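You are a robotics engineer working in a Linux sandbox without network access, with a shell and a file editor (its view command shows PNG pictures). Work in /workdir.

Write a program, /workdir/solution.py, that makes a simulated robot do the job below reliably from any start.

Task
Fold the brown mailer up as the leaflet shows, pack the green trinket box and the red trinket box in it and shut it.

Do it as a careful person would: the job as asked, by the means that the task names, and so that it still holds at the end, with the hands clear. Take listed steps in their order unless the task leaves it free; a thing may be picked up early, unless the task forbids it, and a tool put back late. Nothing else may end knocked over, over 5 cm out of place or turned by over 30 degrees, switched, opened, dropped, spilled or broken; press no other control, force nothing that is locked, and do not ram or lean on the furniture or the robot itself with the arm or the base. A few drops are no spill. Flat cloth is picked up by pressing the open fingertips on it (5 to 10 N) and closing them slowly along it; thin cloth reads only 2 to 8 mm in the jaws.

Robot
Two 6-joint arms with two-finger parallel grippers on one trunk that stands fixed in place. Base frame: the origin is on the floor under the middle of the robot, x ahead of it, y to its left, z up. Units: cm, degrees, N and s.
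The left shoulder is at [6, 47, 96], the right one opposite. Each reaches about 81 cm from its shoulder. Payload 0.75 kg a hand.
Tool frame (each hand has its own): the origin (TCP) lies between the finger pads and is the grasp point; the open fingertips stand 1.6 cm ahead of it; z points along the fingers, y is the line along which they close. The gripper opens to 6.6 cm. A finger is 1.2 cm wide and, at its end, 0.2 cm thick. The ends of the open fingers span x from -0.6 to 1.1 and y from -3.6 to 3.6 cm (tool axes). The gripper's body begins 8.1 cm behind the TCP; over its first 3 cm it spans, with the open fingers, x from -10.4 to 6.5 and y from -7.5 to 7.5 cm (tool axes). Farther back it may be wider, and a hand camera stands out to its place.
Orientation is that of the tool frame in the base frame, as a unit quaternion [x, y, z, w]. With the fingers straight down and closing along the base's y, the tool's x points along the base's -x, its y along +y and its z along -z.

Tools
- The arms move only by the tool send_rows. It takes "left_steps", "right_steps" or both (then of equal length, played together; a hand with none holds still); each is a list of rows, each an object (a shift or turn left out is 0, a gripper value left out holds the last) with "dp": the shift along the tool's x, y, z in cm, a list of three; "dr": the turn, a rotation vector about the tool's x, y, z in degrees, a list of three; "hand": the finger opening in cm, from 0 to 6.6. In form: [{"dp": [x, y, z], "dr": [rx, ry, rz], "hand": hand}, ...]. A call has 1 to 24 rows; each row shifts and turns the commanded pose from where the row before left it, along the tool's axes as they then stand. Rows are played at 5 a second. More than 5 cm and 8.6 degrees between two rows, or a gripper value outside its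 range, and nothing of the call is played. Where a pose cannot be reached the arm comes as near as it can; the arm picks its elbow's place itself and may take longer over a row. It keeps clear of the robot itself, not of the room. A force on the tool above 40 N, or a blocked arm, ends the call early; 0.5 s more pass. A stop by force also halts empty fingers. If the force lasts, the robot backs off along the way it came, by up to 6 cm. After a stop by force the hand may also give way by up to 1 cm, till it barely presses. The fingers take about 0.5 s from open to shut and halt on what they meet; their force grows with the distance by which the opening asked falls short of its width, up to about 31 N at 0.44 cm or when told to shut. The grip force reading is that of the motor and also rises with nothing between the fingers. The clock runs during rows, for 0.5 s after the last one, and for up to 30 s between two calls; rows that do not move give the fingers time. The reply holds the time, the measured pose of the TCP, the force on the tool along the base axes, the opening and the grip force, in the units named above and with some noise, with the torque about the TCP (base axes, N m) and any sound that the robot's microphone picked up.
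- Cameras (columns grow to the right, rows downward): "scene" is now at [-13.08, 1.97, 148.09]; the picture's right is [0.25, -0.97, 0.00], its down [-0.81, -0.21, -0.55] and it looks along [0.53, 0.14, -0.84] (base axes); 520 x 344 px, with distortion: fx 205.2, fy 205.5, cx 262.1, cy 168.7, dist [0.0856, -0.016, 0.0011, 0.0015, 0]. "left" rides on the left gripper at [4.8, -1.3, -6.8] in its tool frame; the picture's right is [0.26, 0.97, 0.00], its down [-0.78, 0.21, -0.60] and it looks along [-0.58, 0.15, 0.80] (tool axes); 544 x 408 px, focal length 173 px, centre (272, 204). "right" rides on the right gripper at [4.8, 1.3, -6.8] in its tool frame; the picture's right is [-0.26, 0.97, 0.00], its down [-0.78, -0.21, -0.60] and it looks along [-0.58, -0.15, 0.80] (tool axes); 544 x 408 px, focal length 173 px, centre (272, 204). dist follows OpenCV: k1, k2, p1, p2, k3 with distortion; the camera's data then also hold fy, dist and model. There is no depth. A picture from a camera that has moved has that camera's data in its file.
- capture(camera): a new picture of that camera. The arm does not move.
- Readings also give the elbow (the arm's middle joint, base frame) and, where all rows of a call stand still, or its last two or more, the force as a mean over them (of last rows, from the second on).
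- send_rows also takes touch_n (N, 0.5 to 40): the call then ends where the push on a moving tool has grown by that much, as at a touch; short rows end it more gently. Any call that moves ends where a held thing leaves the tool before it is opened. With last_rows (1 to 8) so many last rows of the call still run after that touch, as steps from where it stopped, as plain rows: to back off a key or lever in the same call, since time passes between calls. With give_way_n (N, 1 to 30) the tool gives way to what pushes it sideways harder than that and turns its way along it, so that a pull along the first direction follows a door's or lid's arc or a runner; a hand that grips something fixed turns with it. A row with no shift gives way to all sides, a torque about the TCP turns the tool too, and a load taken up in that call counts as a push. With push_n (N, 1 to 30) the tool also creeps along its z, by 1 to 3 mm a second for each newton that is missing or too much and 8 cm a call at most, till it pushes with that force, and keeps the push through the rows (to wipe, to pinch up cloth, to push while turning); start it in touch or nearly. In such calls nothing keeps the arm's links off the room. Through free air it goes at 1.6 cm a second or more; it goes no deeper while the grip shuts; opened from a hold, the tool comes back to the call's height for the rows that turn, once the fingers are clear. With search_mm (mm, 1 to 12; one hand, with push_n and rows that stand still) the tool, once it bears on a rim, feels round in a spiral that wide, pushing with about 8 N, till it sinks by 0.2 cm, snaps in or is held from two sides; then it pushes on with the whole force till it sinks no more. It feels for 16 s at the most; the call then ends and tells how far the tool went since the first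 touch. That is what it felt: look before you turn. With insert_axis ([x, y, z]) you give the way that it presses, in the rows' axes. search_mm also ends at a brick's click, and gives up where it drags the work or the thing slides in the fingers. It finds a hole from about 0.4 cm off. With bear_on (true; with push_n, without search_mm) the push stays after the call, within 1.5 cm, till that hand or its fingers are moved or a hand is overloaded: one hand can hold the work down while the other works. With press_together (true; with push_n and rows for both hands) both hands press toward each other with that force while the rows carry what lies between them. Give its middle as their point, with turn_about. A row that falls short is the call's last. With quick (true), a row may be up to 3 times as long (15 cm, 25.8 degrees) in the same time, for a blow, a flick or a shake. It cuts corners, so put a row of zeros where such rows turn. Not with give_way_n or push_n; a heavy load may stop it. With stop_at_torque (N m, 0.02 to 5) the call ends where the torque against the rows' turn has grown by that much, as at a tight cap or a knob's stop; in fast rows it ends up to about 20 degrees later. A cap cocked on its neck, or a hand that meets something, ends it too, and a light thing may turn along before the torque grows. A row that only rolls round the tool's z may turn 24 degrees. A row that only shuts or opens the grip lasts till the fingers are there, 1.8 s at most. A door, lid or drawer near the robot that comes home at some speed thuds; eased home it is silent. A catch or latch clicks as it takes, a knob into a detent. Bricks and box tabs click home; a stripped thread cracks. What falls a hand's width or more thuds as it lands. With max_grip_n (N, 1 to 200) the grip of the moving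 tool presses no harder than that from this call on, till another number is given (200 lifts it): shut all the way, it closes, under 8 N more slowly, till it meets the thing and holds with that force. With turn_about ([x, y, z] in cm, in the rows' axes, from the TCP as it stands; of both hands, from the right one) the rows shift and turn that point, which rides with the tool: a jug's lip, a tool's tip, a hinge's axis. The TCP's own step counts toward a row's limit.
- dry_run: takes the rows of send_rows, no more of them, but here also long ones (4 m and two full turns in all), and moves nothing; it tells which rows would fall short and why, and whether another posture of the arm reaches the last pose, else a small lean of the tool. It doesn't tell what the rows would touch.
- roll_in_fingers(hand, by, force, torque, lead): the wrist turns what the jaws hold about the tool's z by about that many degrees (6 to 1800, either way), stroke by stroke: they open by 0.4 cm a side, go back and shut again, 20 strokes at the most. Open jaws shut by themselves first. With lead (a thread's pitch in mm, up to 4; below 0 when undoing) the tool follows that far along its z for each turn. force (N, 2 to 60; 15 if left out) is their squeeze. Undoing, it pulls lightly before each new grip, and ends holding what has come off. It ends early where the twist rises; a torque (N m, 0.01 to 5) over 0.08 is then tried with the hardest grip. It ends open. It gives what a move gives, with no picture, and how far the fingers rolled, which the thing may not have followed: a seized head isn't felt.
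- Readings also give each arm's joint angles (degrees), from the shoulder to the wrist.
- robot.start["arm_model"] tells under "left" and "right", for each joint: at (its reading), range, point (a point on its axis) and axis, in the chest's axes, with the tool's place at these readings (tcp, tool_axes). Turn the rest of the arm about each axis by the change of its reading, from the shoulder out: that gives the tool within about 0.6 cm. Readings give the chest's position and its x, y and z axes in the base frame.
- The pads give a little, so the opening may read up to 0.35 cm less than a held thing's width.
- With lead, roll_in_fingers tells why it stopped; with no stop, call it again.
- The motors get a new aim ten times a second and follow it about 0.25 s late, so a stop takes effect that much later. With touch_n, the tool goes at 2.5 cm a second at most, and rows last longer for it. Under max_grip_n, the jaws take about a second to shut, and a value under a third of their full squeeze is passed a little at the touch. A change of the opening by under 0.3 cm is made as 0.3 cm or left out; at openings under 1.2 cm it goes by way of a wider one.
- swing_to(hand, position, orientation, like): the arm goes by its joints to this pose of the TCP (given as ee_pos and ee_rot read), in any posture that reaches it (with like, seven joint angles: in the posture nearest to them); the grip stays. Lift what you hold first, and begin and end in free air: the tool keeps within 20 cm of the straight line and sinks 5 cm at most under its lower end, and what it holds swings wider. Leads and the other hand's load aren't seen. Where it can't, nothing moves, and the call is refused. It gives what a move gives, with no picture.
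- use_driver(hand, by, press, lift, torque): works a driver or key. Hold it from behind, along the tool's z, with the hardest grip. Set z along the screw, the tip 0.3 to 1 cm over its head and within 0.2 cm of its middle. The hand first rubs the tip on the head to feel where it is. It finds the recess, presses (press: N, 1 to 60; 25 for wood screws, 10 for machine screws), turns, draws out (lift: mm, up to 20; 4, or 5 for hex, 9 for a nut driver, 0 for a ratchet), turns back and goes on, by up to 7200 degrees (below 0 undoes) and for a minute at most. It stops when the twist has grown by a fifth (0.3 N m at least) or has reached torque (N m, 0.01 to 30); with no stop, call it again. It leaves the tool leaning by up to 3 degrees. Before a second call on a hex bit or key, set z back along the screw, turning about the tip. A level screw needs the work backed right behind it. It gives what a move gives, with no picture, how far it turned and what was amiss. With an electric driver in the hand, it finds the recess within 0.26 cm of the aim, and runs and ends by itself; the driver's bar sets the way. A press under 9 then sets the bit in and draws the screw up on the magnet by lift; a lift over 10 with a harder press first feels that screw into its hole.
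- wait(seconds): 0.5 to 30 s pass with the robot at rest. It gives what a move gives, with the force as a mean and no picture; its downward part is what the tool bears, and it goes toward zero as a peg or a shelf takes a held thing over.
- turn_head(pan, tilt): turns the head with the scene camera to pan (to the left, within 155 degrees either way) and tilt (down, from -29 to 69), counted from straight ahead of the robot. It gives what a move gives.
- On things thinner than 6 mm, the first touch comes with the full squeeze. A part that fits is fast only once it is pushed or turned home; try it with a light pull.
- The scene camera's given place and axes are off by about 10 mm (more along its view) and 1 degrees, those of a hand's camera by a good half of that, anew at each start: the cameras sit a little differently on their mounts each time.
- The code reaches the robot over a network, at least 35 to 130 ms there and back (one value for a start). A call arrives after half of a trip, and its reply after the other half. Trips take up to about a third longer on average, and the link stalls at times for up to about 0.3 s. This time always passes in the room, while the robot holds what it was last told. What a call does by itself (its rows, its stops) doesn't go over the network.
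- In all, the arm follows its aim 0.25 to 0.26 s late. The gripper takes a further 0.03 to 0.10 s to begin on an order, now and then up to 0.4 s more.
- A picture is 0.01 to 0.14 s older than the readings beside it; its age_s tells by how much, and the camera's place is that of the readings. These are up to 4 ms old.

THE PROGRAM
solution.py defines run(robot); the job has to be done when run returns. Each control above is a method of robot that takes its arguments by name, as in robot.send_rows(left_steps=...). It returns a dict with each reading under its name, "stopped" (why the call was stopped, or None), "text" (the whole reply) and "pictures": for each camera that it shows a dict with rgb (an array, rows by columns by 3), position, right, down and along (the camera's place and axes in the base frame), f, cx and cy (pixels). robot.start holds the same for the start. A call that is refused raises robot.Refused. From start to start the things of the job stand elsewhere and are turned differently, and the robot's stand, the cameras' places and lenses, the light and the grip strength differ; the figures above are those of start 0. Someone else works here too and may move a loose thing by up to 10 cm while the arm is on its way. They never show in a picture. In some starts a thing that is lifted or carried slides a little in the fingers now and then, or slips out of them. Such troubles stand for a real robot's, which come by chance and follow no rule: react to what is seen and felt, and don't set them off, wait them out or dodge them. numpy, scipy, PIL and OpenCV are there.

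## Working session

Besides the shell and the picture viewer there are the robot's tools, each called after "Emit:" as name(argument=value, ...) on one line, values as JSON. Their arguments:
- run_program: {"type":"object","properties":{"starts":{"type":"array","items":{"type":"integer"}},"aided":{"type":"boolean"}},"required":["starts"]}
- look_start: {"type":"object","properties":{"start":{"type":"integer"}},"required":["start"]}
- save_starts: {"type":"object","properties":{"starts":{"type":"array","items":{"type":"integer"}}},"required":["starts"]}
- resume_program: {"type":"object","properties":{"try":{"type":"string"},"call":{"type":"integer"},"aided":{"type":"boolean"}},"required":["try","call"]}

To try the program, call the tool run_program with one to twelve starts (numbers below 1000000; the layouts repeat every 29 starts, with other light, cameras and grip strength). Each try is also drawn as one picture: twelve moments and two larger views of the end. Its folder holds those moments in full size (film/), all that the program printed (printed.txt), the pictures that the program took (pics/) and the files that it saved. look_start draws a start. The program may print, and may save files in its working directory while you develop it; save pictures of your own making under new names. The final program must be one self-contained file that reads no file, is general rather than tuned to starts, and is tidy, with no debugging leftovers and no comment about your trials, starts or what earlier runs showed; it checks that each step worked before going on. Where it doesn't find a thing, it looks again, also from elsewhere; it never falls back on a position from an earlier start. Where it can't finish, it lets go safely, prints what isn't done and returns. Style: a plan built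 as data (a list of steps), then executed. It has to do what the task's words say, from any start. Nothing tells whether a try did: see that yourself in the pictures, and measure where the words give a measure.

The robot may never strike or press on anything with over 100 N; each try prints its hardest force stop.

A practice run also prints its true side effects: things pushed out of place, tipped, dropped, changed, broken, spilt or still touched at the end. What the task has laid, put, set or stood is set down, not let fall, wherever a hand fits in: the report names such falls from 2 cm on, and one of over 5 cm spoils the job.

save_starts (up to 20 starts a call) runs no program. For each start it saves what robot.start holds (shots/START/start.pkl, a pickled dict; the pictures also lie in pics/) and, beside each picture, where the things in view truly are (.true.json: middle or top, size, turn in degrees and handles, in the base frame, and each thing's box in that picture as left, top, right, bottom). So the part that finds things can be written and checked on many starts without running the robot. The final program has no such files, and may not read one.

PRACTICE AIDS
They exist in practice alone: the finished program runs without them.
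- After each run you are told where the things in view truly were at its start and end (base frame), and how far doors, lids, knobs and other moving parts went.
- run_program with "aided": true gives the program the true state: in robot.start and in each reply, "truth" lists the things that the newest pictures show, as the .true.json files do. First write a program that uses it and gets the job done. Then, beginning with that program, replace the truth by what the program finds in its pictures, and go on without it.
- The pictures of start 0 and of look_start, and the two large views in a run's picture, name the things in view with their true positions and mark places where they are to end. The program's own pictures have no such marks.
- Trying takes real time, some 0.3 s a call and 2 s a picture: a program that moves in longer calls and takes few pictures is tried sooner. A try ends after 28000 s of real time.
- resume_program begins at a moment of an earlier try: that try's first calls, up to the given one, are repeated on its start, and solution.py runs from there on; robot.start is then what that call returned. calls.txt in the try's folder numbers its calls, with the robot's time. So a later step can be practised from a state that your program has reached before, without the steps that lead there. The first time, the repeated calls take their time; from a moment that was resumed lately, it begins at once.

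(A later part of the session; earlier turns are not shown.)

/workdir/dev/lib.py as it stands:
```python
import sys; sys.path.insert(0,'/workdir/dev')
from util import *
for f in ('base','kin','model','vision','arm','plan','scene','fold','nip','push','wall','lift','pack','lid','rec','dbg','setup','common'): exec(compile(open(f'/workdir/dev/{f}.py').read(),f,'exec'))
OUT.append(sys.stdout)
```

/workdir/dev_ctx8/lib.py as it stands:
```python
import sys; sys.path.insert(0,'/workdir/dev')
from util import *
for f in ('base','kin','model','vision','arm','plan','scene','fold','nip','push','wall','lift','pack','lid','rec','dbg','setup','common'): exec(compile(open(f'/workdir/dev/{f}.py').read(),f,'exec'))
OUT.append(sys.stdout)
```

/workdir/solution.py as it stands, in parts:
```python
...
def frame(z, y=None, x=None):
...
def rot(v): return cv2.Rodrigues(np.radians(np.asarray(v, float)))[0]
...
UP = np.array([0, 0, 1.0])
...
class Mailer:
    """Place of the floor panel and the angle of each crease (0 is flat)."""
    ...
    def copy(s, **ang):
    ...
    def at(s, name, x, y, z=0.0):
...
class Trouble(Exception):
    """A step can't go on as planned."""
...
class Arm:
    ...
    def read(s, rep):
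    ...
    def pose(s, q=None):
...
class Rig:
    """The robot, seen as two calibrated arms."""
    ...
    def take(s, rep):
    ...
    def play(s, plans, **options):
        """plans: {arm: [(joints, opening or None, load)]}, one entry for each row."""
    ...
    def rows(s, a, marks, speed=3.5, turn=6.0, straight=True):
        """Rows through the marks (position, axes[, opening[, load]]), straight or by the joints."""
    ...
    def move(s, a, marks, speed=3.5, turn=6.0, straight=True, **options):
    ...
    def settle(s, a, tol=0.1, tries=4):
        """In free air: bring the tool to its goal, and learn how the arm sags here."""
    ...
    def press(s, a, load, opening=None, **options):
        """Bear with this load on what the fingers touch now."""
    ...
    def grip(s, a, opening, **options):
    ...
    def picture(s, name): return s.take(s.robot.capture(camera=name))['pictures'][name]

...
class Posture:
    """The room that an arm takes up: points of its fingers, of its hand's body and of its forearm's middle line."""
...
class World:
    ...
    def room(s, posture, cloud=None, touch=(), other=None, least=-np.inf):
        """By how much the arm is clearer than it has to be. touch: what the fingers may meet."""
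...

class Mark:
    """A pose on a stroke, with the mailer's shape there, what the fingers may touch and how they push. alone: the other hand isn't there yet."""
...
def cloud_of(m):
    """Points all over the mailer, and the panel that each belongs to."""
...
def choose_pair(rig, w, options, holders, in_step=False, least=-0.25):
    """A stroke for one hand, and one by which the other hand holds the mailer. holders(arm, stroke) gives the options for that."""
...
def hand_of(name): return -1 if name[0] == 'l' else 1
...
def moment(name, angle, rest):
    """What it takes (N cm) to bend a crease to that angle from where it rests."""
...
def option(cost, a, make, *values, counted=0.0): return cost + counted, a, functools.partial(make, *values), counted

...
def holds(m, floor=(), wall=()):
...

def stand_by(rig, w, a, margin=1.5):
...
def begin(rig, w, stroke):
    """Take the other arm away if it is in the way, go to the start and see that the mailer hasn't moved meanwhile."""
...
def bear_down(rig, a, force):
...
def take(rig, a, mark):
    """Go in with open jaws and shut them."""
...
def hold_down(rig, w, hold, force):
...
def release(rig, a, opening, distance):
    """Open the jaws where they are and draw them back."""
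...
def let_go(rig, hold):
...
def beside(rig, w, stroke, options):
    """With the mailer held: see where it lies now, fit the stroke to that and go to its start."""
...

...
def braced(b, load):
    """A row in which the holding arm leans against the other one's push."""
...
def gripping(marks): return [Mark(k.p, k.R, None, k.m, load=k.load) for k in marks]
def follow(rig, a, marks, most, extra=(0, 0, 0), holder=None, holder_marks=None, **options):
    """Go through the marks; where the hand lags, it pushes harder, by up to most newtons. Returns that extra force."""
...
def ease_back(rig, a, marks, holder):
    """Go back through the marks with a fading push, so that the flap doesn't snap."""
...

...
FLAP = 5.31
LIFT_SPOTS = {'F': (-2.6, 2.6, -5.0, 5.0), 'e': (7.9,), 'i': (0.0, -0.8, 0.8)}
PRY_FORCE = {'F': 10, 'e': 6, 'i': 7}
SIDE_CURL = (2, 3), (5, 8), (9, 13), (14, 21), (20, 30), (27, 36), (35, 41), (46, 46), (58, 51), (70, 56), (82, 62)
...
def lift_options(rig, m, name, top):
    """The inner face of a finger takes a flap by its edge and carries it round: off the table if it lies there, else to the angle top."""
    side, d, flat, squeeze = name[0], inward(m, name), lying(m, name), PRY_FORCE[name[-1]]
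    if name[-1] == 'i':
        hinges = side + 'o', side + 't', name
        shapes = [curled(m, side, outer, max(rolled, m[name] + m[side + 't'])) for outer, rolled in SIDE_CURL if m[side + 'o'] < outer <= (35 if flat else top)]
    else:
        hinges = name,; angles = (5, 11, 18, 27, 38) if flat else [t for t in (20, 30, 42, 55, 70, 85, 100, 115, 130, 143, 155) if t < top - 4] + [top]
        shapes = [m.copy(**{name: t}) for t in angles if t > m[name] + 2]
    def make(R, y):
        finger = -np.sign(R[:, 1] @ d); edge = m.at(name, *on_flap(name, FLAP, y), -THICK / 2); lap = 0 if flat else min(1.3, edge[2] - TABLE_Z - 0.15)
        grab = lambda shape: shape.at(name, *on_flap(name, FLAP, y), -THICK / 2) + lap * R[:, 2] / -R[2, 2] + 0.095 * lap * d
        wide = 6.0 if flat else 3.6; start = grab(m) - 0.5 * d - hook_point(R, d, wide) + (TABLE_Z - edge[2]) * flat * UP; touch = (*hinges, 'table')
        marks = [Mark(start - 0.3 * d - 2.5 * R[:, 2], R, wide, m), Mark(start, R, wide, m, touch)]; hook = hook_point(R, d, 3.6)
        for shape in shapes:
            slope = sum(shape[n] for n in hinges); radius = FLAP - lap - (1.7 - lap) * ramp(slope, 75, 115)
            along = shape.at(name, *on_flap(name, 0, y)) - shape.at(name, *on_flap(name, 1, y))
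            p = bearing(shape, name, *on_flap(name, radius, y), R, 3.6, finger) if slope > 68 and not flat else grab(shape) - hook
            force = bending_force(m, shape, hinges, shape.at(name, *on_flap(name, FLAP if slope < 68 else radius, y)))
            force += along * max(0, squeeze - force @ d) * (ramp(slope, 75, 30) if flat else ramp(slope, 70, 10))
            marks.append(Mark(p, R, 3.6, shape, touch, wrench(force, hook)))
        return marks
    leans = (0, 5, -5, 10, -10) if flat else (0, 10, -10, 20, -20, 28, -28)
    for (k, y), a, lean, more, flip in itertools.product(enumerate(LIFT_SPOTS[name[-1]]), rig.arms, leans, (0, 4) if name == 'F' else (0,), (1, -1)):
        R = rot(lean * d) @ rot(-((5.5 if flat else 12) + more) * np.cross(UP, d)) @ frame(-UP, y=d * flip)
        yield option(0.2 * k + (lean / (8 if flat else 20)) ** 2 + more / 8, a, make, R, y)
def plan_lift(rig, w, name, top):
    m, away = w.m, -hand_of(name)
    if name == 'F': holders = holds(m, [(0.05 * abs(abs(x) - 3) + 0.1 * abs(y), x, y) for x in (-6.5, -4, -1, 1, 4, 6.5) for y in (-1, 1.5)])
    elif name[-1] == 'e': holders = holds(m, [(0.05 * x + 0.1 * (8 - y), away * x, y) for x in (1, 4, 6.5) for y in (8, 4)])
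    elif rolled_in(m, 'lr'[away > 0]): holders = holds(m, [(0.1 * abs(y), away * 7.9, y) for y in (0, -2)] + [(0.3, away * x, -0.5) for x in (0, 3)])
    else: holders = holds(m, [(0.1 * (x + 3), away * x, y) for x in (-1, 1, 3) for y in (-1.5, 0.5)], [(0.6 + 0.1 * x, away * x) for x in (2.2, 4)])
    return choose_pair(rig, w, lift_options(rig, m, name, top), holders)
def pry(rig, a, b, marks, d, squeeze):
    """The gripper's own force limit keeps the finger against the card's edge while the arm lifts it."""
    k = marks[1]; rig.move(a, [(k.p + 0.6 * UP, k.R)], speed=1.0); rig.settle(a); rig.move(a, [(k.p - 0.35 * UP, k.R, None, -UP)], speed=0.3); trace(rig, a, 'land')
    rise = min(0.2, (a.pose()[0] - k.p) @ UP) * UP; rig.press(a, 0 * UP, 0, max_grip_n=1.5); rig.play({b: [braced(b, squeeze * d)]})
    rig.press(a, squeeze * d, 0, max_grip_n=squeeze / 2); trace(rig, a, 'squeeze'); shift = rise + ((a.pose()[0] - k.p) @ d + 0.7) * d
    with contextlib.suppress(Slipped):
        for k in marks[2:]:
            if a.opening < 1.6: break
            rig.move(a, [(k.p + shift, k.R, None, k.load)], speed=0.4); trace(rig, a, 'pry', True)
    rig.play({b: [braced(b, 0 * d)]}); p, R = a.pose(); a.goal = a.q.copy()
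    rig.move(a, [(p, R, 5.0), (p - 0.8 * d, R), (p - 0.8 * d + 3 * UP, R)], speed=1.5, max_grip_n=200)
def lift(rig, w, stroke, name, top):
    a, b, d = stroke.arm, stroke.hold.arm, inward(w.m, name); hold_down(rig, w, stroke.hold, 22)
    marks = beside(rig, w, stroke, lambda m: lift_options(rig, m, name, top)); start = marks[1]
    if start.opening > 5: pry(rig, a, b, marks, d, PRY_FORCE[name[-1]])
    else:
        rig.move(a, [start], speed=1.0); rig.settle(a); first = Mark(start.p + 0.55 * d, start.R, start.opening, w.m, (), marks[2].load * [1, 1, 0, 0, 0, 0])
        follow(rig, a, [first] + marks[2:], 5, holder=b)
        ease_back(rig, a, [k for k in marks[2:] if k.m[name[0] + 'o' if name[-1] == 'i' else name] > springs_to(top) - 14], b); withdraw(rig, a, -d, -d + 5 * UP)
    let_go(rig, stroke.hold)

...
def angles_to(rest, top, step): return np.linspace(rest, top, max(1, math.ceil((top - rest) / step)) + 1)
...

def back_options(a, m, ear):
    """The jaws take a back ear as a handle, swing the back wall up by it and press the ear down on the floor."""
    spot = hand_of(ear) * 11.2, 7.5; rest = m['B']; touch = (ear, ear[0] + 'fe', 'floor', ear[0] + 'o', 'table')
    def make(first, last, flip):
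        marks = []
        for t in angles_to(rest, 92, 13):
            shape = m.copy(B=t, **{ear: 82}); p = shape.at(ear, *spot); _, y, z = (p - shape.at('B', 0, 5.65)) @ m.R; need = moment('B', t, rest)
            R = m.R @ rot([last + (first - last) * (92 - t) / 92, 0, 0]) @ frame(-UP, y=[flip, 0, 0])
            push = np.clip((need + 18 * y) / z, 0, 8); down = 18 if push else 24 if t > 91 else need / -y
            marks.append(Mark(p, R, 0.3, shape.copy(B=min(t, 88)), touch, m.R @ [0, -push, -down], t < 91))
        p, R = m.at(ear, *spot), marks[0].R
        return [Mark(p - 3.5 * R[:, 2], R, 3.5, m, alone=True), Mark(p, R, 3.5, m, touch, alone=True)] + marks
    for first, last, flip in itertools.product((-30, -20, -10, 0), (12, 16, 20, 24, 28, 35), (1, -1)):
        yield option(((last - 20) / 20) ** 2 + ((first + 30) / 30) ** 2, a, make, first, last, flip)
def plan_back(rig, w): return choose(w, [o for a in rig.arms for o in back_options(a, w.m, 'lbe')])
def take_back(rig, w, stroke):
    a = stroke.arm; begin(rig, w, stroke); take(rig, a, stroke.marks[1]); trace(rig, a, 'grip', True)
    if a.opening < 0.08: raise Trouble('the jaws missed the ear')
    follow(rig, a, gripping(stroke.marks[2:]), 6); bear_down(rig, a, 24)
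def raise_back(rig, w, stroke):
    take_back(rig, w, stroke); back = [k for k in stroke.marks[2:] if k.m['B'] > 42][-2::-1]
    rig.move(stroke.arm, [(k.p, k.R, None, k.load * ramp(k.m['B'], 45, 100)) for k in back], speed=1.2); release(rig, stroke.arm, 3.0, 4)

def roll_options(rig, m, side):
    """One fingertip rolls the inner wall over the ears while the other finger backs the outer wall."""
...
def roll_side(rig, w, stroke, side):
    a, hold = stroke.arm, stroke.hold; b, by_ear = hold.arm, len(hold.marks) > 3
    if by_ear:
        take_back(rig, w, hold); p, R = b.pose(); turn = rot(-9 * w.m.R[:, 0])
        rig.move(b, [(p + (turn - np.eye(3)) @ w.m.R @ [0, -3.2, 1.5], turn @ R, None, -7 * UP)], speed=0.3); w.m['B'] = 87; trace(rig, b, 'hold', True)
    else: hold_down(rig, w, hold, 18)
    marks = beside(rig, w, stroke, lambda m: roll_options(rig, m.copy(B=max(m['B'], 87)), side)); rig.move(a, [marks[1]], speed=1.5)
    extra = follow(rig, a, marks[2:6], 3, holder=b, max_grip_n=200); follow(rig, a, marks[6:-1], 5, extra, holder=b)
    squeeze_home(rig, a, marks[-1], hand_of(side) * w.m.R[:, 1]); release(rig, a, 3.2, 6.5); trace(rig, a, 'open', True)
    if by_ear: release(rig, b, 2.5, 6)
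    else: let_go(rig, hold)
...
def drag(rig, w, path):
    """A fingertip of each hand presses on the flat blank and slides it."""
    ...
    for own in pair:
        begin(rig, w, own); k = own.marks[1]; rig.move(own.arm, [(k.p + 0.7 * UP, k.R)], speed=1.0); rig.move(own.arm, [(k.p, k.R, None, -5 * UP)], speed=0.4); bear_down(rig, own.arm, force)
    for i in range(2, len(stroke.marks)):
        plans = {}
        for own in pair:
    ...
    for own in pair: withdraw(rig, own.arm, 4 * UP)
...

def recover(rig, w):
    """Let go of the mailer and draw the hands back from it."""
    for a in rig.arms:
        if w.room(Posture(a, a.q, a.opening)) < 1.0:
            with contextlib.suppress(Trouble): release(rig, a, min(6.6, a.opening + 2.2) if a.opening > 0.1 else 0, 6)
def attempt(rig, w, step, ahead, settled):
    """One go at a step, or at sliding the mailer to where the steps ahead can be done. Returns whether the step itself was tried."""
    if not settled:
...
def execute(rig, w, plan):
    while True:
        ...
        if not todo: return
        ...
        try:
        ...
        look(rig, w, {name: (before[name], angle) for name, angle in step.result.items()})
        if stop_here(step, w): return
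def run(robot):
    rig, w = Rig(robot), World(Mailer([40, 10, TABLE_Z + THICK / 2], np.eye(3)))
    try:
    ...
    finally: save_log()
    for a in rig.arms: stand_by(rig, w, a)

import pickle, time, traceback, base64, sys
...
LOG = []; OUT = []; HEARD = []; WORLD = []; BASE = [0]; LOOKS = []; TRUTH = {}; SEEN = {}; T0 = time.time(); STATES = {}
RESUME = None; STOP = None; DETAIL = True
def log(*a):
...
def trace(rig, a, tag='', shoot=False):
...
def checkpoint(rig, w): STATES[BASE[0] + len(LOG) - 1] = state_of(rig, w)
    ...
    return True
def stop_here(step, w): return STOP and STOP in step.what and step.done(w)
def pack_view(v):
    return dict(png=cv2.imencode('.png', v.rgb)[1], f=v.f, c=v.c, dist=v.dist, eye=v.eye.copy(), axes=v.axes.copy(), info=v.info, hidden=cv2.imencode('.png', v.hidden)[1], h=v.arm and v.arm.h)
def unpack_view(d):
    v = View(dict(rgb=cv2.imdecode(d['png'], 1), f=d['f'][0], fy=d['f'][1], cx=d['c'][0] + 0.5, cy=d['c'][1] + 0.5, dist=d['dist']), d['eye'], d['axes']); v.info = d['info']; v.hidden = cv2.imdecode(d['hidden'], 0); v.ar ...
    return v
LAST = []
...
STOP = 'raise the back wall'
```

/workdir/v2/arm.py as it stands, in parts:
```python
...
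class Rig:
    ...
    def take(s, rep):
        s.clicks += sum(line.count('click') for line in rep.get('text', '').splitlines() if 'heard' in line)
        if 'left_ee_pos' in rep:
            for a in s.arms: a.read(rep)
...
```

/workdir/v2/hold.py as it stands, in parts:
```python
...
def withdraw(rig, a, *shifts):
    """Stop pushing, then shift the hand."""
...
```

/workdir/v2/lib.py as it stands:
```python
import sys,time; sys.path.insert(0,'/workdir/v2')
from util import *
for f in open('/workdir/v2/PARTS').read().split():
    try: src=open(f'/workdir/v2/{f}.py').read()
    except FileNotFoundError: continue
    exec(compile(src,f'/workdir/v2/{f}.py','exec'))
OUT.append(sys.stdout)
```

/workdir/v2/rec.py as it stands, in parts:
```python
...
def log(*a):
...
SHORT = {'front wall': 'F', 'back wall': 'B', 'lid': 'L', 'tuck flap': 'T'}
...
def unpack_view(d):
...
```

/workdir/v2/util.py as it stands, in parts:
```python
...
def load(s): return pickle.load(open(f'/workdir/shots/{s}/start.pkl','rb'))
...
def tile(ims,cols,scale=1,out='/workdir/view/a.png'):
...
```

```bash
cd /workdir && cat > b.py <<'E'
# usage: b.py [RUN:CALL ...] [stop=text] [extra=file] [detail=0] [steps=n]     RUN like 049_start4 or 49/4
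import sys,pickle,base64,glob,py_compile
args=[a for a in sys.argv[1:] if '=' not in a]; kw=dict(a.split('=',1) for a in sys.argv[1:] if '=' in a)
src=''.join(open(f'/workdir/v2/{f}.py').read() for f in open('/workdir/v2/PARTS').read().split())
for a in args:
    run,c=a.split(':'); run='%03d_start%s'%(int(run.split('/')[0]),run.split('/')[1]) if '/' in run else run
    S=pickle.load(open(f'/workdir/runs/{run}/states.pkl','rb')); call=max(k for k in S if k<=int(c)); src+='RESUME.append((%d, %r))\n'%(call,base64.b64encode(S[call])); print('resume',run,'at call',call)
if 'stop' in kw: src+='STOP = %r\n'%kw['stop']
if 'steps' in kw: src+='STEPS = [%s]\n'%kw['steps']
if 'detail' in kw: src+='DETAIL = %s\n'%kw['detail']
if 'extra' in kw: src+=open('/workdir/v2/'+kw['extra']).read()
open('/workdir/solution.py','w').write(src); py_compile.compile('/workdir/solution.py',doraise=True)
E
cat > /tmp/ed.py <<'E'
def sub(f, a, b, n=1):
    p='/workdir/v2/'+f+'.py'; s=open(p).read()
    assert s.count(a)>=1, ('missing', f, a[:60])
    assert n==0 or s.count(a)==n, ('count', s.count(a), f, a[:60])
    open(p,'w').write(s.replace(a,b))
def func(f, name, text):
    """replace a top-level def"""
    import re
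    p='/workdir/v2/'+f+'.py'; L=open(p).read().split('\n'); i=[k for k,l in enumerate(L) if l.startswith('def %s('%name) or l.startswith('class %s'%name+':') or l.startswith('class %s('%name)]; assert len(i)==1,(name,i); i=i[0]; j=i+1
    while j<len(L) and L[j].startswith(' '): j+=1
    L[i:j]=text.strip('\n').split('\n') if text.strip() else []; open(p,'w').write('\n'.join(L))
E
cp /tmp/ed.py v2/ed.py; cat > /tmp/e.py <<'E'
exec(open('/workdir/v2/ed.py').read())
sub('rec','RESUME = None; STOP = None;','RESUME = []; STOP = None; STEPS = [999];')
func('rec','restore','''
def resumed(robot):
    if RESUME: robot.start = robot.wait(seconds=0.5)
def restore(rig, w):
    WORLD[:] = [w]
    if not RESUME: return False
    states = [(c, pickle.loads(base64.b64decode(x))) for c, x in RESUME]
    call, (arms, rig.head, d, last) = min(states, key=lambda s: sum(abs(x['goal'] - a.q).sum() for a, x in zip(rig.arms, s[1][0])))
    BASE[0] = call + 1; w.__dict__.update(d); w.m = Mailer(*d['m']); LAST[:] = [Mailer(*x) for x in last]; w.tries.clear()
    for a, x in zip(rig.arms, arms): a.__dict__.update(x)
    rig.picture('scene')
    return True
''')
func('rec','stop_here','''
def stop_here(step, w):
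    STEPS[0] -= 1
    return STEPS[0] <= 0 or STOP and STOP in step.what and step.done(w)
''')
sub('main','    rig, w = Rig(robot), World','    resumed(robot); rig, w = Rig(robot), World')
sub('main','        if stop_here(step, w): return','        if stop_here(step, w): checkpoint(rig, w); return')
sub('main','    for a in rig.arms: stand_by(rig, w, a)\n','')
func('main','recover','''
def recover(rig, w):
    """Let go of the mailer and draw the hands back from it."""
    for a in rig.arms:
        if w.room(Posture(a, a.q, a.opening), touch=('table', *w.things)) < 0.5 or np.linalg.norm(cloud_of(w.m)[0] - a.pose()[0], axis=1).min() < 6.5:
            with contextlib.suppress(Trouble): release(rig, a, min(6.6, a.opening + 2.2) if a.opening > 0.1 else 0, 6)
''')
sub('shift','''        begin(rig, w, own); k = own.marks[1]; rig.move''','''        (begin if own is stroke else approach)(rig, w, own); k = own.marks[1]; rig.move''')
func('fold','pry','''
def pry(rig, a, b, marks, d, squeeze):
    """The gripper's own force limit keeps the finger against the card's edge while the arm lifts it."""
    k = marks[1]; rig.move(a, [(k.p + 0.6 * UP, k.R)], speed=1.0); rig.settle(a); rig.move(a, [(k.p - 0.25 * UP, k.R, None, -UP)], speed=0.3); trace(rig, a, 'land')
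    rise = min(0.2, (a.pose()[0] - k.p) @ UP) * UP; rig.press(a, -1.5 * UP); rig.grip(a, 0, max_grip_n=1.5); trace(rig, a, 'touch')
    for force in (4, squeeze / 2 + 2, squeeze):
        if a.opening < 2.5: raise Trouble('the finger missed the edge')
        a.goal = a.q.copy(); rows = rig.rows(a, [(*a.pose(), 0, force * d - 3 * UP)]); rig.play({a: rows, b: [braced(b, force * d)]}, max_grip_n=force / 2); trace(rig, a, 'squeeze')
    shift = rise + ((a.pose()[0] - k.p) @ d + (a.opening - 3.6) / -2 - 0.5) * 0 * d + ((a.pose()[0] - k.p) @ d + 0.7) * d
    with contextlib.suppress(Slipped): rig.move(a, [(k.p + shift, k.R, None, k.load) for k in marks[2:]], speed=0.5)
    trace(rig, a, 'pry', True); p, R = a.pose(); a.goal = a.q.copy()
    rig.play({a: rig.rows(a, [(p, R, min(6.6, a.opening + 0.6)), (p - 1.2 * d, R), (p - 1.2 * d + 3 * UP, R)], 1.5), b: [braced(b, 0 * d)]}, max_grip_n=200)
'''.replace("((a.pose()[0] - k.p) @ d + (a.opening - 3.6) / -2 - 0.5) * 0 * d + ",""))
sub('fold',"LIFT_SPOTS = {'F': (-2.6, 2.6, -5.0, 5.0)","LIFT_SPOTS = {'F': (-2.2, 2.2, -4.5, 4.5)")
sub('fold',"PRY_FORCE = {'F': 10, 'e': 6, 'i': 7}","PRY_FORCE = {'F': 15, 'e': 7, 'i': 9}")
sub('fold',"holders = holds(m, [(0.05 * abs(abs(x) - 3) + 0.1 * abs(y), x, y) for x in (-6.5, -4, -1, 1, 4, 6.5) for y in (-1, 1.5)])","holders = holds(m, [(0.2 * abs(x), x, 1.5) for x in (-6.5, -4, -2, 0, 2, 4, 6.5)])")
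sub('fold',"more / 8, a, make, R, y)","more / 3, a, make, R, y)")
sub('fold',"d = a","d = a",0) if 0 else None
sub('fold',"hold_down(rig, w, stroke.hold, 22)\n    marks = beside(rig, w, stroke, lambda m: lift_options","hold_down(rig, w, stroke.hold, 24)\n    marks = beside(rig, w, stroke, lambda m: lift_options")
func('fold','back_options','''
def back_options(a, m, ear, helped=False):
    """The jaws take a back ear as a handle, swing the back wall up by it and press the ear down on the floor. helped: the other hand holds the floor."""
    spot = hand_of(ear) * 11.2, 7.5; rest = m['B']; touch = (ear, ear[0] + 'fe', 'floor', ear[0] + 'o', 'table')
    def make(first, last, flip):
        marks = []
        for t in angles_to(rest, 92, 13):
            shape = m.copy(B=t, **{ear: 82}); p = shape.at(ear, *spot); _, y, z = (p - shape.at('B', 0, 5.65)) @ m.R; need = moment('B', t, rest)
            R = m.R @ rot([last + (first - last) * (92 - t) / 92, 0, 0]) @ frame(-UP, y=[flip, 0, 0])
            push = np.clip((need + 18 * y) / z, 0, 8); force = np.array([0, -push, -(18 if push else need / -y)])
            if helped: force = np.array([0, -z, y]) * need / (y * y + z * z)
            marks.append(Mark(p, R, 0.3, shape.copy(B=min(t, 88)), touch, m.R @ force if t < 91 else -(15 if helped else 24) * UP, t < 91 and not helped))
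        p, R = m.at(ear, *spot), marks[0].R
        return [Mark(p - 3.5 * R[:, 2], R, 3.5, m, alone=not helped), Mark(p, R, 3.5, m, touch, alone=not helped)] + marks
    for first, last, flip in itertools.product((-30, -20, -10, 0), (12, 16, 20, 24, 28, 35), (1, -1)):
        yield option(((last - 20) / 20) ** 2 + ((first + 30) / 30) ** 2, a, make, first, last, flip)
''')
func('fold','plan_back','''
def first_back_options(rig, m): return [o for a in rig.arms for o in back_options(a, m, 'lbe', True)]
def plan_back(rig, w):
    return choose_pair(rig, w, first_back_options(rig, w.m), holds(w.m, [(0.1 * x, x, y) for x in (0, 3, 6.5) for y in (-2, 0)]))
''')
func('fold','take_back','''
def take_back(rig, a, marks, holder=None):
    take(rig, a, marks[1]); trace(rig, a, 'grip', True)
    if a.opening < 0.08: raise Trouble('the jaws missed the ear')
    follow(rig, a, gripping(marks[2:]), 6, holder=holder); bear_down(rig, a, 24)
''')
func('fold','raise_back','''
def raise_back(rig, w, stroke):
    a, b = stroke.arm, stroke.hold.arm; hold_down(rig, w, stroke.hold, 24); marks = beside(rig, w, stroke, lambda m: first_back_options(rig, m))
    take_back(rig, a, marks, b); ease_back(rig, a, gripping([k for k in marks[2:] if k.m['B'] > 42]), b); release(rig, a, 3.0, 4); let_go(rig, stroke.hold)
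''')
sub('fold',"take_back(rig, w, hold); p, R = b.pose()","begin(rig, w, hold); take_back(rig, b, hold.marks); p, R = b.pose()")
E
python3 /tmp/e.py && python3 b.py 49/4:81 49/0:274 49/9:335 steps=2
```

```text
resume 049_start4 at call 81
resume 049_start0 at call 274
resume 049_start9 at call 335
```

Emit:
resume_program(try="049_start4", call=81, aided=true)

```text
start 4: the program ran to its end; ended at 222 s after 58 calls; force stops 0; side effects: none; picture: runs/050_start4/film.png
truly, at the start (base frame, cm): brown mailer middle [36.8, 13.6, 74.1], turned -76.0 degrees; green trinket box middle [57.3, -11.4, 75.7], turned 76.0 degrees; brown mailer inside top [37.2, 13.7, 74.3], turned -76.0 degrees; red trinket box middle [59.2, -4.3, 75.7], turned 76.0 degrees; brown mailer front wall middle [28.8, 11.6, 74.1], turned to 0.0 degrees (shut 90.0, open 0.0); brown mailer left front ear middle [26.4, 21.8, 74.1], turned to -0.0 degrees (shut 90.0, open 0.0); brown mailer left outer wall middle [34.2, 24.3, 74.1], turned to -0.0 degrees (shut 90.0, open 0.0); brown mailer left wall top middle [33.5, 27.2, 74.1], turned to 0.0 degrees (shut 90.0, open 0.0); brown mailer left inner wall middle [32.8, 30.0, 74.1], turned to 0.0 degrees (shut 90.0, open 0.0); brown mailer back wall middle [44.9, 15.6, 74.1], turned to -0.0 degrees (shut 90.0, open 0.0); brown mailer left back ear middle [42.3, 25.7, 74.1], turned to 0.0 degrees (shut 90.0, open 0.0); brown mailer right front ear middle [31.4, 1.5, 74.1], turned to -0.0 degrees (shut 90.0, open 0.0); brown mailer right outer wall middle [39.5, 2.9, 74.1], turned to -0.0 degrees (shut 90.0, open 0.0); brown mailer right wall top middle [40.2, 0.0, 74.1], turned to 0.0 degrees (shut 90.0, open 0.0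); brown mailer right back ear middle [47.3, 5.4, 74.1], turned to 0.0 degrees (shut 90.0, open 0.0); brown mailer lid middle [52.8, 17.5, 74.1], turned to -0.0 degrees (shut 90.0, open 0.0)
truly, at the end (base frame, cm): brown mailer middle [40.2, 9.8, 74.2], turned -73.0 degrees; green trinket box middle [59.1, -11.7, 75.7], turned 74.0 degrees; brown mailer inside top [40.6, 10.0, 74.3], turned -73.0 degrees; red trinket box middle [61.1, -4.6, 75.7], turned 74.0 degrees; brown mailer right outer wall middle [43.5, -0.7, 74.2], turned to 0.0 degrees (shut 90.0, open 0.0); brown mailer right wall top middle [44.4, -3.5, 74.2], turned to 0.0 degrees (shut 90.0, open 0.0); brown mailer left outer wall middle [36.9, 20.3, 74.1], turned to -0.0 degrees (shut 90.0, open 0.0); brown mailer left wall top middle [36.0, 23.2, 74.2], turned to 0.7 degrees (shut 90.0, open 0.0); brown mailer right inner wall middle [45.2, -6.3, 74.2], turned to 0.0 degrees (shut 90.0, open 0.0); brown mailer right back ear middle [51.1, 2.3, 74.2], turned to 0.3 degrees (shut 90.0, open 0.0); brown mailer left back ear middle [44.8, 22.3, 74.2], turned to 0.3 degrees (shut 90.0, open 0.0); brown mailer right front ear middle [35.5, -2.6, 74.2], turned to -0.0 degrees (shut 90.0, open 0.0); brown mailer left inner wall middle [35.1, 26.0, 74.2], turned to 0.4 degrees (shut 90.0, open 0.0); brown mailer left front ear middle [29.2, 17.4, 74.2], turned to 0.2 degrees (shut 90.0, open 0.0); brown mailer back wall middle [48.1, 12.3, 74.1], turned to -0.0 degrees (shut 90.0, open 0.0); brown mailer front wall middle [32.3, 7.4, 74.2], turned to 0.0 degrees (shut 90.0, open 0.0)
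truly, parts that move: brown mailer front wall turns from 90 (shut) to 0 (open) degrees: 0 at the start, 0 to 0.3 on the way, 0 at the end; brown mailer left front ear turns from 90 (shut) to 0 (open) degrees: -0 at the start, -0 to 0.2 on the way, 0.2 at the end; brown mailer left outer wall turns from 90 (shut) to 0 (open) degrees: -0 at the start, -0 to -0 on the way, -0 at the end; brown mailer left wall top turns from 90 (shut) to 0 (open) degrees: 0 at the start, 0 to 0.7 on the way, 0.7 at the end; brown mailer left inner wall turns from 90 (shut) to 0 (open) degrees: 0 at the start, 0 to 0.5 on the way, 0.4 at the end; brown mailer back wall turns from 90 (shut) to 0 (open) degrees: -0 at the start, -0 to 0.1 on the way, -0 at the end; brown mailer left back ear turns from 90 (shut) to 0 (open) degrees: 0 at the start, 0 to 0.3 on the way, 0.3 at the end; brown mailer right front ear turns from 90 (shut) to 0 (open) degrees: -0 at the start, -0.1 to 0.2 on the way, -0 at the end
```

```bash
cd /workdir; ls runs | tail -1; cat runs/050*/out.txt | cut -c1-170
```

```text
050_start4
## lift the front wall off the table 83
  here 2.9
  plan right cost 2.7 gap 0.45 z[0.0 0.2 -1.0] x[1.0 0.0 0.0] hold [0.0 1.5 0.4] z[0.0 -0.5 -0.9]
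    hold l90 [-0.1 1.4 0.5] e[0 0 0] F[-1 -1 23] o0.0 g26  |39.5 10.2 -76
    glance  | fit 0.0 0.0 0.2 [119, 165, 80]
  plan right cost 2.3 gap 0.45 z[0.0 0.2 -1.0] x[1.0 0.0 0.0] 
    land r102 [2.2 -8.5 0.6] e[0 0 3] F[3 -2 6] o6.0 g0 
    touch r104 [1.9 -9.4 0.5] e[-3 -9 -1] F[2 -3 0] o3.1 g1 
    squeeze r105 [1.9 -9.6 0.3] e[0 -2 -2] F[-1 -2 1] o2.8 g1 
    squeeze r106 [2.0 -9.7 0.3] e[0 -2 0] F[1 -11 -1] o2.4 g4 
  TROUBLE the finger missed the edge
  =>  |43.5 10.5 -71 | fit 0.6 0.3 0.9 [242, 242, 61]
## lift the front wall off the table 117
  here 13.4
  place 39.0 9.5 -74.0 3.4
  plan right cost 0.1 gap 1.00 z[0.0 0.0 -1.0] x[-0.3 -0.9 0.0] hold [-11.4 -3.1 0.2] z[0.0 0.0 -1.0]
    drag l129 [-11.1 -1.4 0.4] e[1 1 0] F[3 3 5] o0.0 g7 
    drag r130 [10.3 -10.1 0.3] e[3 4 0] F[-2 8 4] o0.0 g0  |42.1 10.2 -71
    drag l131 [-11.4 -3.0 0.4] e[0 1 0] F[2 4 6] o0.0 g7 
    drag r132 [9.7 -12.4 0.3] e[2 4 0] F[-2 7 6] o0.0 g0  |40.4 9.9 -73
  =>  |40.2 9.8 -73 | fit -0.6 -0.2 -0.3 [241, 242, 83]
END calls 58 real 194 s cpu 13 s
```

```bash
cd /workdir && cat > /tmp/e.py <<'E'
exec(open('/workdir/v2/ed.py').read())
func('fold','pry','''
def pry(rig, a, b, marks, d, squeeze):
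    """The gripper's own force limit keeps the finger against the card's edge while the arm lifts it."""
    k = marks[1]; rig.move(a, [(k.p + 0.6 * UP, k.R)], speed=1.0); rig.settle(a); rig.move(a, [(k.p - 0.25 * UP, k.R, None, -UP)], speed=0.3); trace(rig, a, 'land')
    p, R = a.pose(); rig.press(a, -1.5 * UP); rig.grip(a, 0, max_grip_n=1.5); trace(rig, a, 'touch')
    for force in (3, (squeeze + 3) / 2, squeeze):
        if a.opening < 1.2: raise Trouble('the finger missed the edge')
        rig.play({a: rig.rows(a, [(p, R, 0, force * d - 3 * UP)]), b: [braced(b, force * d)]}, max_grip_n=force / 2); trace(rig, a, 'squeeze')
    shift = min(0.2, (p - k.p) @ UP) * UP + ((p - k.p) @ d + 0.7) * d
    with contextlib.suppress(Slipped): rig.move(a, [(k.p + shift, k.R, None, k.load) for k in marks[2:]], speed=0.5)
    trace(rig, a, 'pry', True); p, R = a.pose(); a.goal = a.q.copy()
    rig.play({a: rig.rows(a, [(p, R, min(6.6, a.opening + 0.6)), (p - 1.2 * d, R), (p - 1.2 * d + 3 * UP, R)], 1.5), b: [braced(b, 0 * d)]}, max_grip_n=200)
''')
func('main','recover','''
def recover(rig, w):
    """Stop pushing, let go of the mailer and draw the hands back from it."""
    near = [a for a in rig.arms if np.linalg.norm(cloud_of(w.m)[0] - a.pose()[0], axis=1).min() < 7 or w.room(Posture(a, a.q, a.opening)) < 1.0]
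    with contextlib.suppress(Trouble):
        if near: rig.play({a: [(a.q, min(6.6, a.opening + 1.5) if a.opening > 0.1 else None, np.zeros(3))] * 3 for a in near}, max_grip_n=200)
    for a in near:
        with contextlib.suppress(Trouble): withdraw(rig, a, -6 * a.pose()[1][:, 2])
''')
E
python3 /tmp/e.py && python3 b.py 49/4:81 49/0:274 49/9:335 steps=2
```

```text
resume 049_start4 at call 81
resume 049_start0 at call 274
resume 049_start9 at call 335
```

Emit:
resume_program(try="049_start4", call=81, aided=true)

```text
start 4: the program ran to its end; ended at 245 s after 78 calls; force stops 0; side effects: none; picture: runs/051_start4/film.png
truly, at the start (base frame, cm): brown mailer middle [36.8, 13.6, 74.1], turned -76.0 degrees; green trinket box middle [57.3, -11.4, 75.7], turned 76.0 degrees; brown mailer inside top [37.2, 13.7, 74.3], turned -76.0 degrees; red trinket box middle [59.2, -4.3, 75.7], turned 76.0 degrees; brown mailer front wall middle [28.8, 11.6, 74.1], turned to 0.0 degrees (shut 90.0, open 0.0); brown mailer left front ear middle [26.4, 21.8, 74.1], turned to -0.0 degrees (shut 90.0, open 0.0); brown mailer left outer wall middle [34.2, 24.3, 74.1], turned to -0.0 degrees (shut 90.0, open 0.0); brown mailer left wall top middle [33.5, 27.2, 74.1], turned to 0.0 degrees (shut 90.0, open 0.0); brown mailer left inner wall middle [32.8, 30.0, 74.1], turned to 0.0 degrees (shut 90.0, open 0.0); brown mailer back wall middle [44.9, 15.6, 74.1], turned to -0.0 degrees (shut 90.0, open 0.0); brown mailer left back ear middle [42.3, 25.7, 74.1], turned to 0.0 degrees (shut 90.0, open 0.0); brown mailer right front ear middle [31.4, 1.5, 74.1], turned to -0.0 degrees (shut 90.0, open 0.0); brown mailer right outer wall middle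 [39.5, 2.9, 74.1], turned to -0.0 degrees (shut 90.0, open 0.0); brown mailer right wall top middle [40.2, 0.0, 74.1], turned to 0.0 degrees (shut 90.0, open 0.0); brown mailer right back ear middle [47.3, 5.4, 74.1], turned to 0.0 degrees (shut 90.0, open 0.0); brown mailer lid middle [52.8, 17.5, 74.1], turned to -0.0 degrees (shut 90.0, open 0.0)
truly, at the end (base frame, cm): brown mailer middle [39.6, 10.2, 74.2], turned -76.0 degrees; green trinket box middle [57.3, -11.4, 75.7], turned 76.0 degrees; brown mailer inside top [40.0, 10.3, 74.3], turned -76.0 degrees; red trinket box middle [59.2, -4.3, 75.7], turned 76.0 degrees; brown mailer right outer wall middle [42.3, -0.5, 74.2], turned to 0.0 degrees (shut 90.0, open 0.0); brown mailer left outer wall middle [36.9, 20.8, 74.2], turned to 0.0 degrees (shut 90.0, open 0.0); brown mailer right wall top middle [43.0, -3.4, 74.2], turned to -0.0 degrees (shut 90.0, open 0.0); brown mailer left back ear middle [44.9, 22.3, 74.2], turned to 0.1 degrees (shut 90.0, open 0.0); brown mailer right back ear middle [50.1, 2.1, 74.2], turned to 0.1 degrees (shut 90.0, open 0.0); brown mailer left wall top middle [36.1, 23.7, 74.2], turned to -0.0 degrees (shut 90.0, open 0.0); brown mailer right inner wall middle [43.7, -6.2, 74.2], turned to -0.0 degrees (shut 90.0, open 0.0); brown mailer right front ear middle [34.4, -1.9, 74.9], turned to 0.1 degrees (shut 90.0, open 0.0); brown mailer left inner wall middle [35.4, 26.6, 74.2], turned to -0.0 degrees (shut 90.0, open 0.0); brown mailer back wall middle [47.6, 12.2, 74.2], turned to 0.0 degrees (shut 90.0, open 0.0); brown mailer left front ear middle [29.2, 18.3, 74.9], turned to 0.1 degrees (shut 90.0, open 0.0); brown mailer front wall middle [31.7, 8.2, 75.0],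 turned to 18.1 degrees (shut 90.0, open 0.0)
truly, parts that move: brown mailer front wall turns from 90 (shut) to 0 (open) degrees: 0 at the start, 0 to 41.6 on the way, 18.1 at the end; brown mailer left front ear turns from 90 (shut) to 0 (open) degrees: -0 at the start, -0 to 0.1 on the way, 0.1 at the end; brown mailer left outer wall turns from 90 (shut) to 0 (open) degrees: -0 at the start, -0 to -0 on the way, 0 at the end; brown mailer left wall top turns from 90 (shut) to 0 (open) degrees: 0 at the start, 0 to 0 on the way, -0 at the end; brown mailer left inner wall turns from 90 (shut) to 0 (open) degrees: 0 at the start, 0 to 0 on the way, -0 at the end; brown mailer back wall turns from 90 (shut) to 0 (open) degrees: -0 at the start, -0 to 0.1 on the way, 0 at the end; brown mailer left back ear turns from 90 (shut) to 0 (open) degrees: 0 at the start, 0 to 0.1 on the way, 0.1 at the end; brown mailer right front ear turns from 90 (shut) to 0 (open) degrees: -0 at the start, -0 to 0.1 on the way, 0.1 at the end
```

```bash
cd /workdir; cat runs/051*/out.txt | cut -c1-170
```

```text
## lift the front wall off the table 83
  here 2.9
  plan right cost 2.7 gap 0.45 z[0.0 0.2 -1.0] x[1.0 0.0 0.0] hold [0.0 1.5 0.4] z[0.0 -0.5 -0.9]
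    hold l94 [-0.1 1.6 0.5] e[0 0 0] F[4 1 24] o0.0 g26  |39.5 10.2 -76
    glance  | fit 0.0 0.0 0.2 [119, 159, 81]
  plan right cost 2.3 gap 0.45 z[0.0 0.2 -1.0] x[1.0 0.0 0.0] 
    land r107 [2.2 -8.5 0.6] e[0 0 3] F[7 -6 4] o6.0 g0 
    touch r109 [2.0 -9.1 0.4] e[-2 -6 -2] F[1 -3 0] o3.9 g1 
    squeeze r110 [2.1 -9.0 0.4] e[-2 -5 -2] F[0 -4 3] o3.9 g2 
    squeeze r111 [2.1 -9.1 0.4] e[-2 -6 -2] F[-3 -8 0] o3.8 g4 
    squeeze r112 [2.1 -9.1 0.5] e[-1 -6 -2] F[0 -16 2] o3.7 g8 
    pry r114 [2.1 -8.5 2.9] e[-1 -10 -8] F[3 -16 2] o3.7 g6 F=29
  => F=29 |39.5 10.2 -76 | fit 0.1 0.0 0.1 [217, 214, 34]
## raise the front wall 122
  plan right cost 1.9 gap 0.73 z[-0.2 0.2 -1.0] x[-1.0 0.0 0.2] hold [0.0 1.5 0.5] z[0.3 -0.6 -0.7]
    hold l130 [0.0 1.5 0.5] e[0 0 0] F[2 -2 22] o0.0 g25 F=8
    glance  | fit 0.0 0.1 0.1 [38, 200, 77]
  plan right cost 2.3 gap 0.45 z[0.0 0.2 -1.0] x[1.0 0.0 0.0] 
    land r144 [2.3 -8.6 0.6] e[1 -1 2] F[6 -5 9] o6.0 g0 
    touch r146 [2.0 -9.2 0.4] e[-3 -7 -2] F[0 0 1] o3.2 g1 
    squeeze r147 [2.0 -9.2 0.5] e[-3 -7 -1] F[5 -7 2] o3.2 g2 
    squeeze r148 [2.1 -9.2 0.5] e[-2 -7 -1] F[-1 -9 2] o3.1 g5 
    squeeze r149 [2.1 -9.2 0.5] e[-2 -6 -1] F[5 -20 2] o3.2 g8 
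    pry r151 [2.1 -8.0 3.1] e[-1 -5 -5] F[-1 -12 4] o3.1 g5 F=42
  => F=18 |39.6 10.2 -76 | fit -0.1 0.0 0.0 [238, 237, 80]
END calls 78 real 115 s cpu 11 s
```

```bash
cd /workdir && cat > /tmp/a.py <<'E'
exec(open('/workdir/v2/lib.py').read())
L=pickle.load(open('runs/051_start4/log.pkl','rb'))
for i,(r,_) in enumerate(L):
    if 36<i<44: print(i+82,len(r.get('truth',[])),' '.join(SHORT.get(t['name'].replace('brown mailer','').strip(),t['name'][:9])+('=%.0f'%t['now'] if 'front wall' in t['name'] else '') for t in r.get('truth',[])))
K=pickle.load(open('runs/049_start9/looks.pkl','rb'))
K=[k for k in K if k['kind']=='look']
k=K[-1]; m=Mailer(*k['best']); V=[unpack_view(d) for d in k['views']]
k2=K[-5]; m2=Mailer(*k2['best']); V2=[unpack_view(d) for d in k2['views']]
tile([v.rgb for v in V2+V],3)
E
python3 /tmp/a.py
```

```text
119 16 brown mai green tri brown mai red trink lo lbe ro lt rt rbe ri li B rfe lfe lw
120 16 brown mai green tri brown mai red trink lo lbe ro lt rt rbe ri li B rfe lfe lw
121 16 brown mai green tri brown mai red trink lo lbe ro lt rt rbe ri li B rfe lfe lw
122 16 brown mai green tri brown mai red trink lo lbe ro lt rt rbe ri li B rfe lfe lw
123 16 brown mai green tri brown mai red trink B lo lbe F=8 lt L ro rbe lfe li lw rt
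124 16 brown mai green tri brown mai red trink B lo F=8 lbe ro rbe lt L lfe rt rfe li
125 16 brown mai green tri brown mai red trink B lo F=8 lbe ro rbe lt L lfe rt rfe li
```

View /workdir/view/a.png

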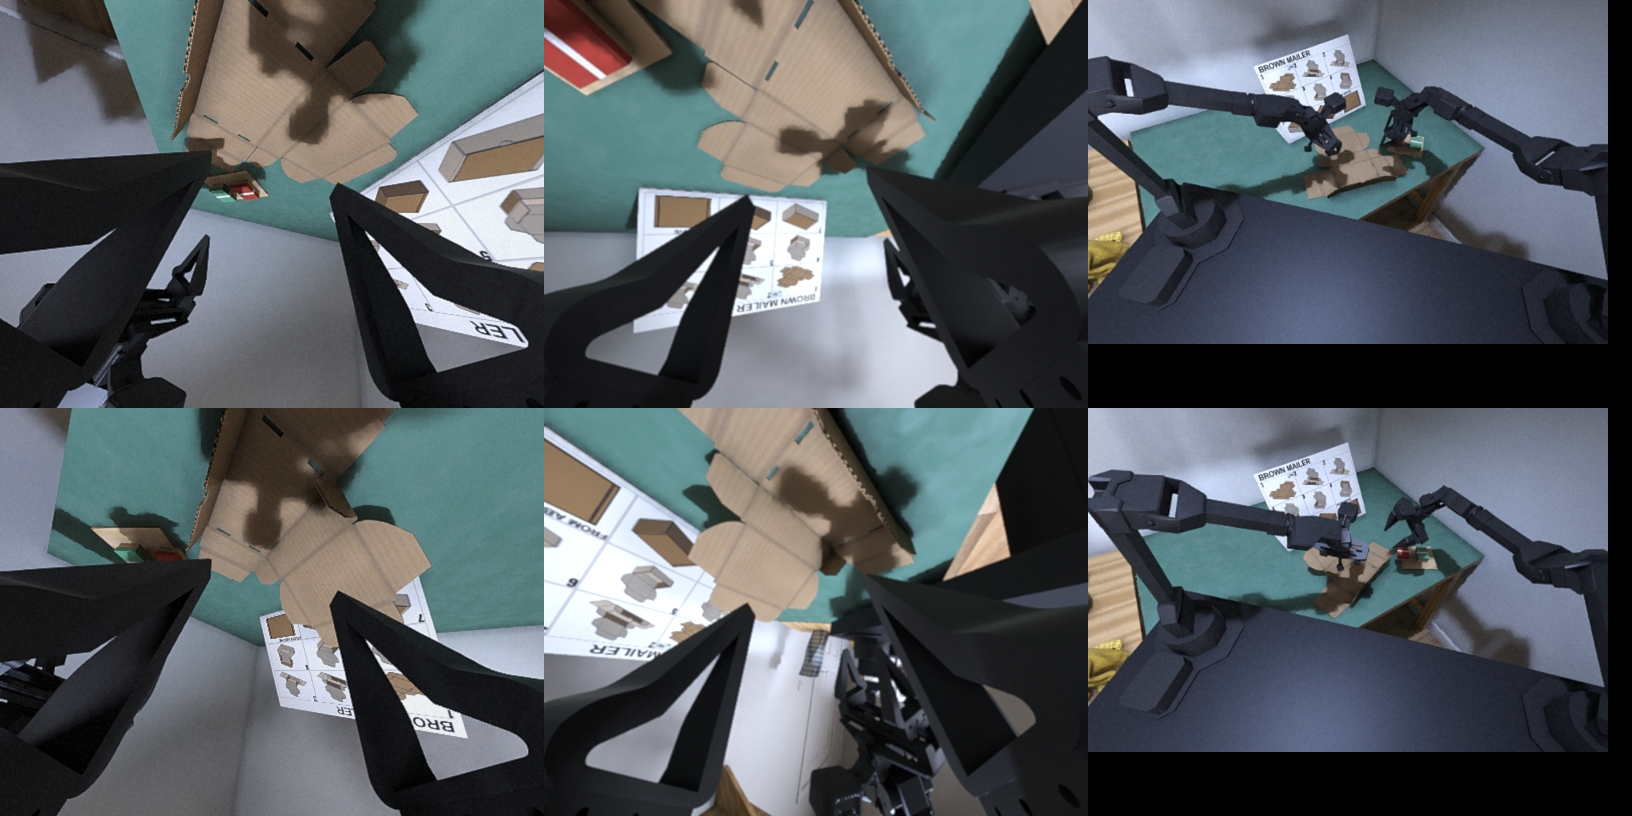

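```bash
cd /workdir && cat > /tmp/a.py <<'E'
exec(open('/workdir/v2/lib.py').read())
L=pickle.load(open('runs/049_start9/log.pkl','rb'))
for i in range(228,238):
    r=L[i][0]; print(i,'left_ee_pos' in r,' '.join(SHORT.get(t['name'].replace('brown mailer','').strip(),t['name'][:3])+('=%.0f'%t['now'] if 'front wall' in t['name'] else '') for t in r.get('truth',[])))
E
python3 /tmp/a.py
```

```text
228 True bro gre bro red lo F=25 lbe lt B ro li lfe rt ri lw L
229 False bro gre bro red lo F=25 lbe lt B ro li lfe rt ri lw L
230 True bro gre bro red lo F=37 lbe lt B ro li lfe rt ri lw L
231 False bro gre bro red lo F=37 lbe lt B ro li lfe rt ri lw L
232 True bro gre bro red lo F=52 lbe lt B ro lfe li rt ri lw L
233 False bro gre bro red lo F=52 lbe lt B ro lfe li rt ri lw L
234 True bro gre bro red lo F=67 lbe lt B lfe ro li rt ri lw L
235 False bro bro red lo F=68 lbe lt B lfe ro li rt ri lw L rbe
236 True bro bro red lo F=80 lbe lt B lfe ro li rt ri lw rbe L
237 False bro bro red lo F=80 lbe lt B lfe ro li rt ri lw rbe L
```

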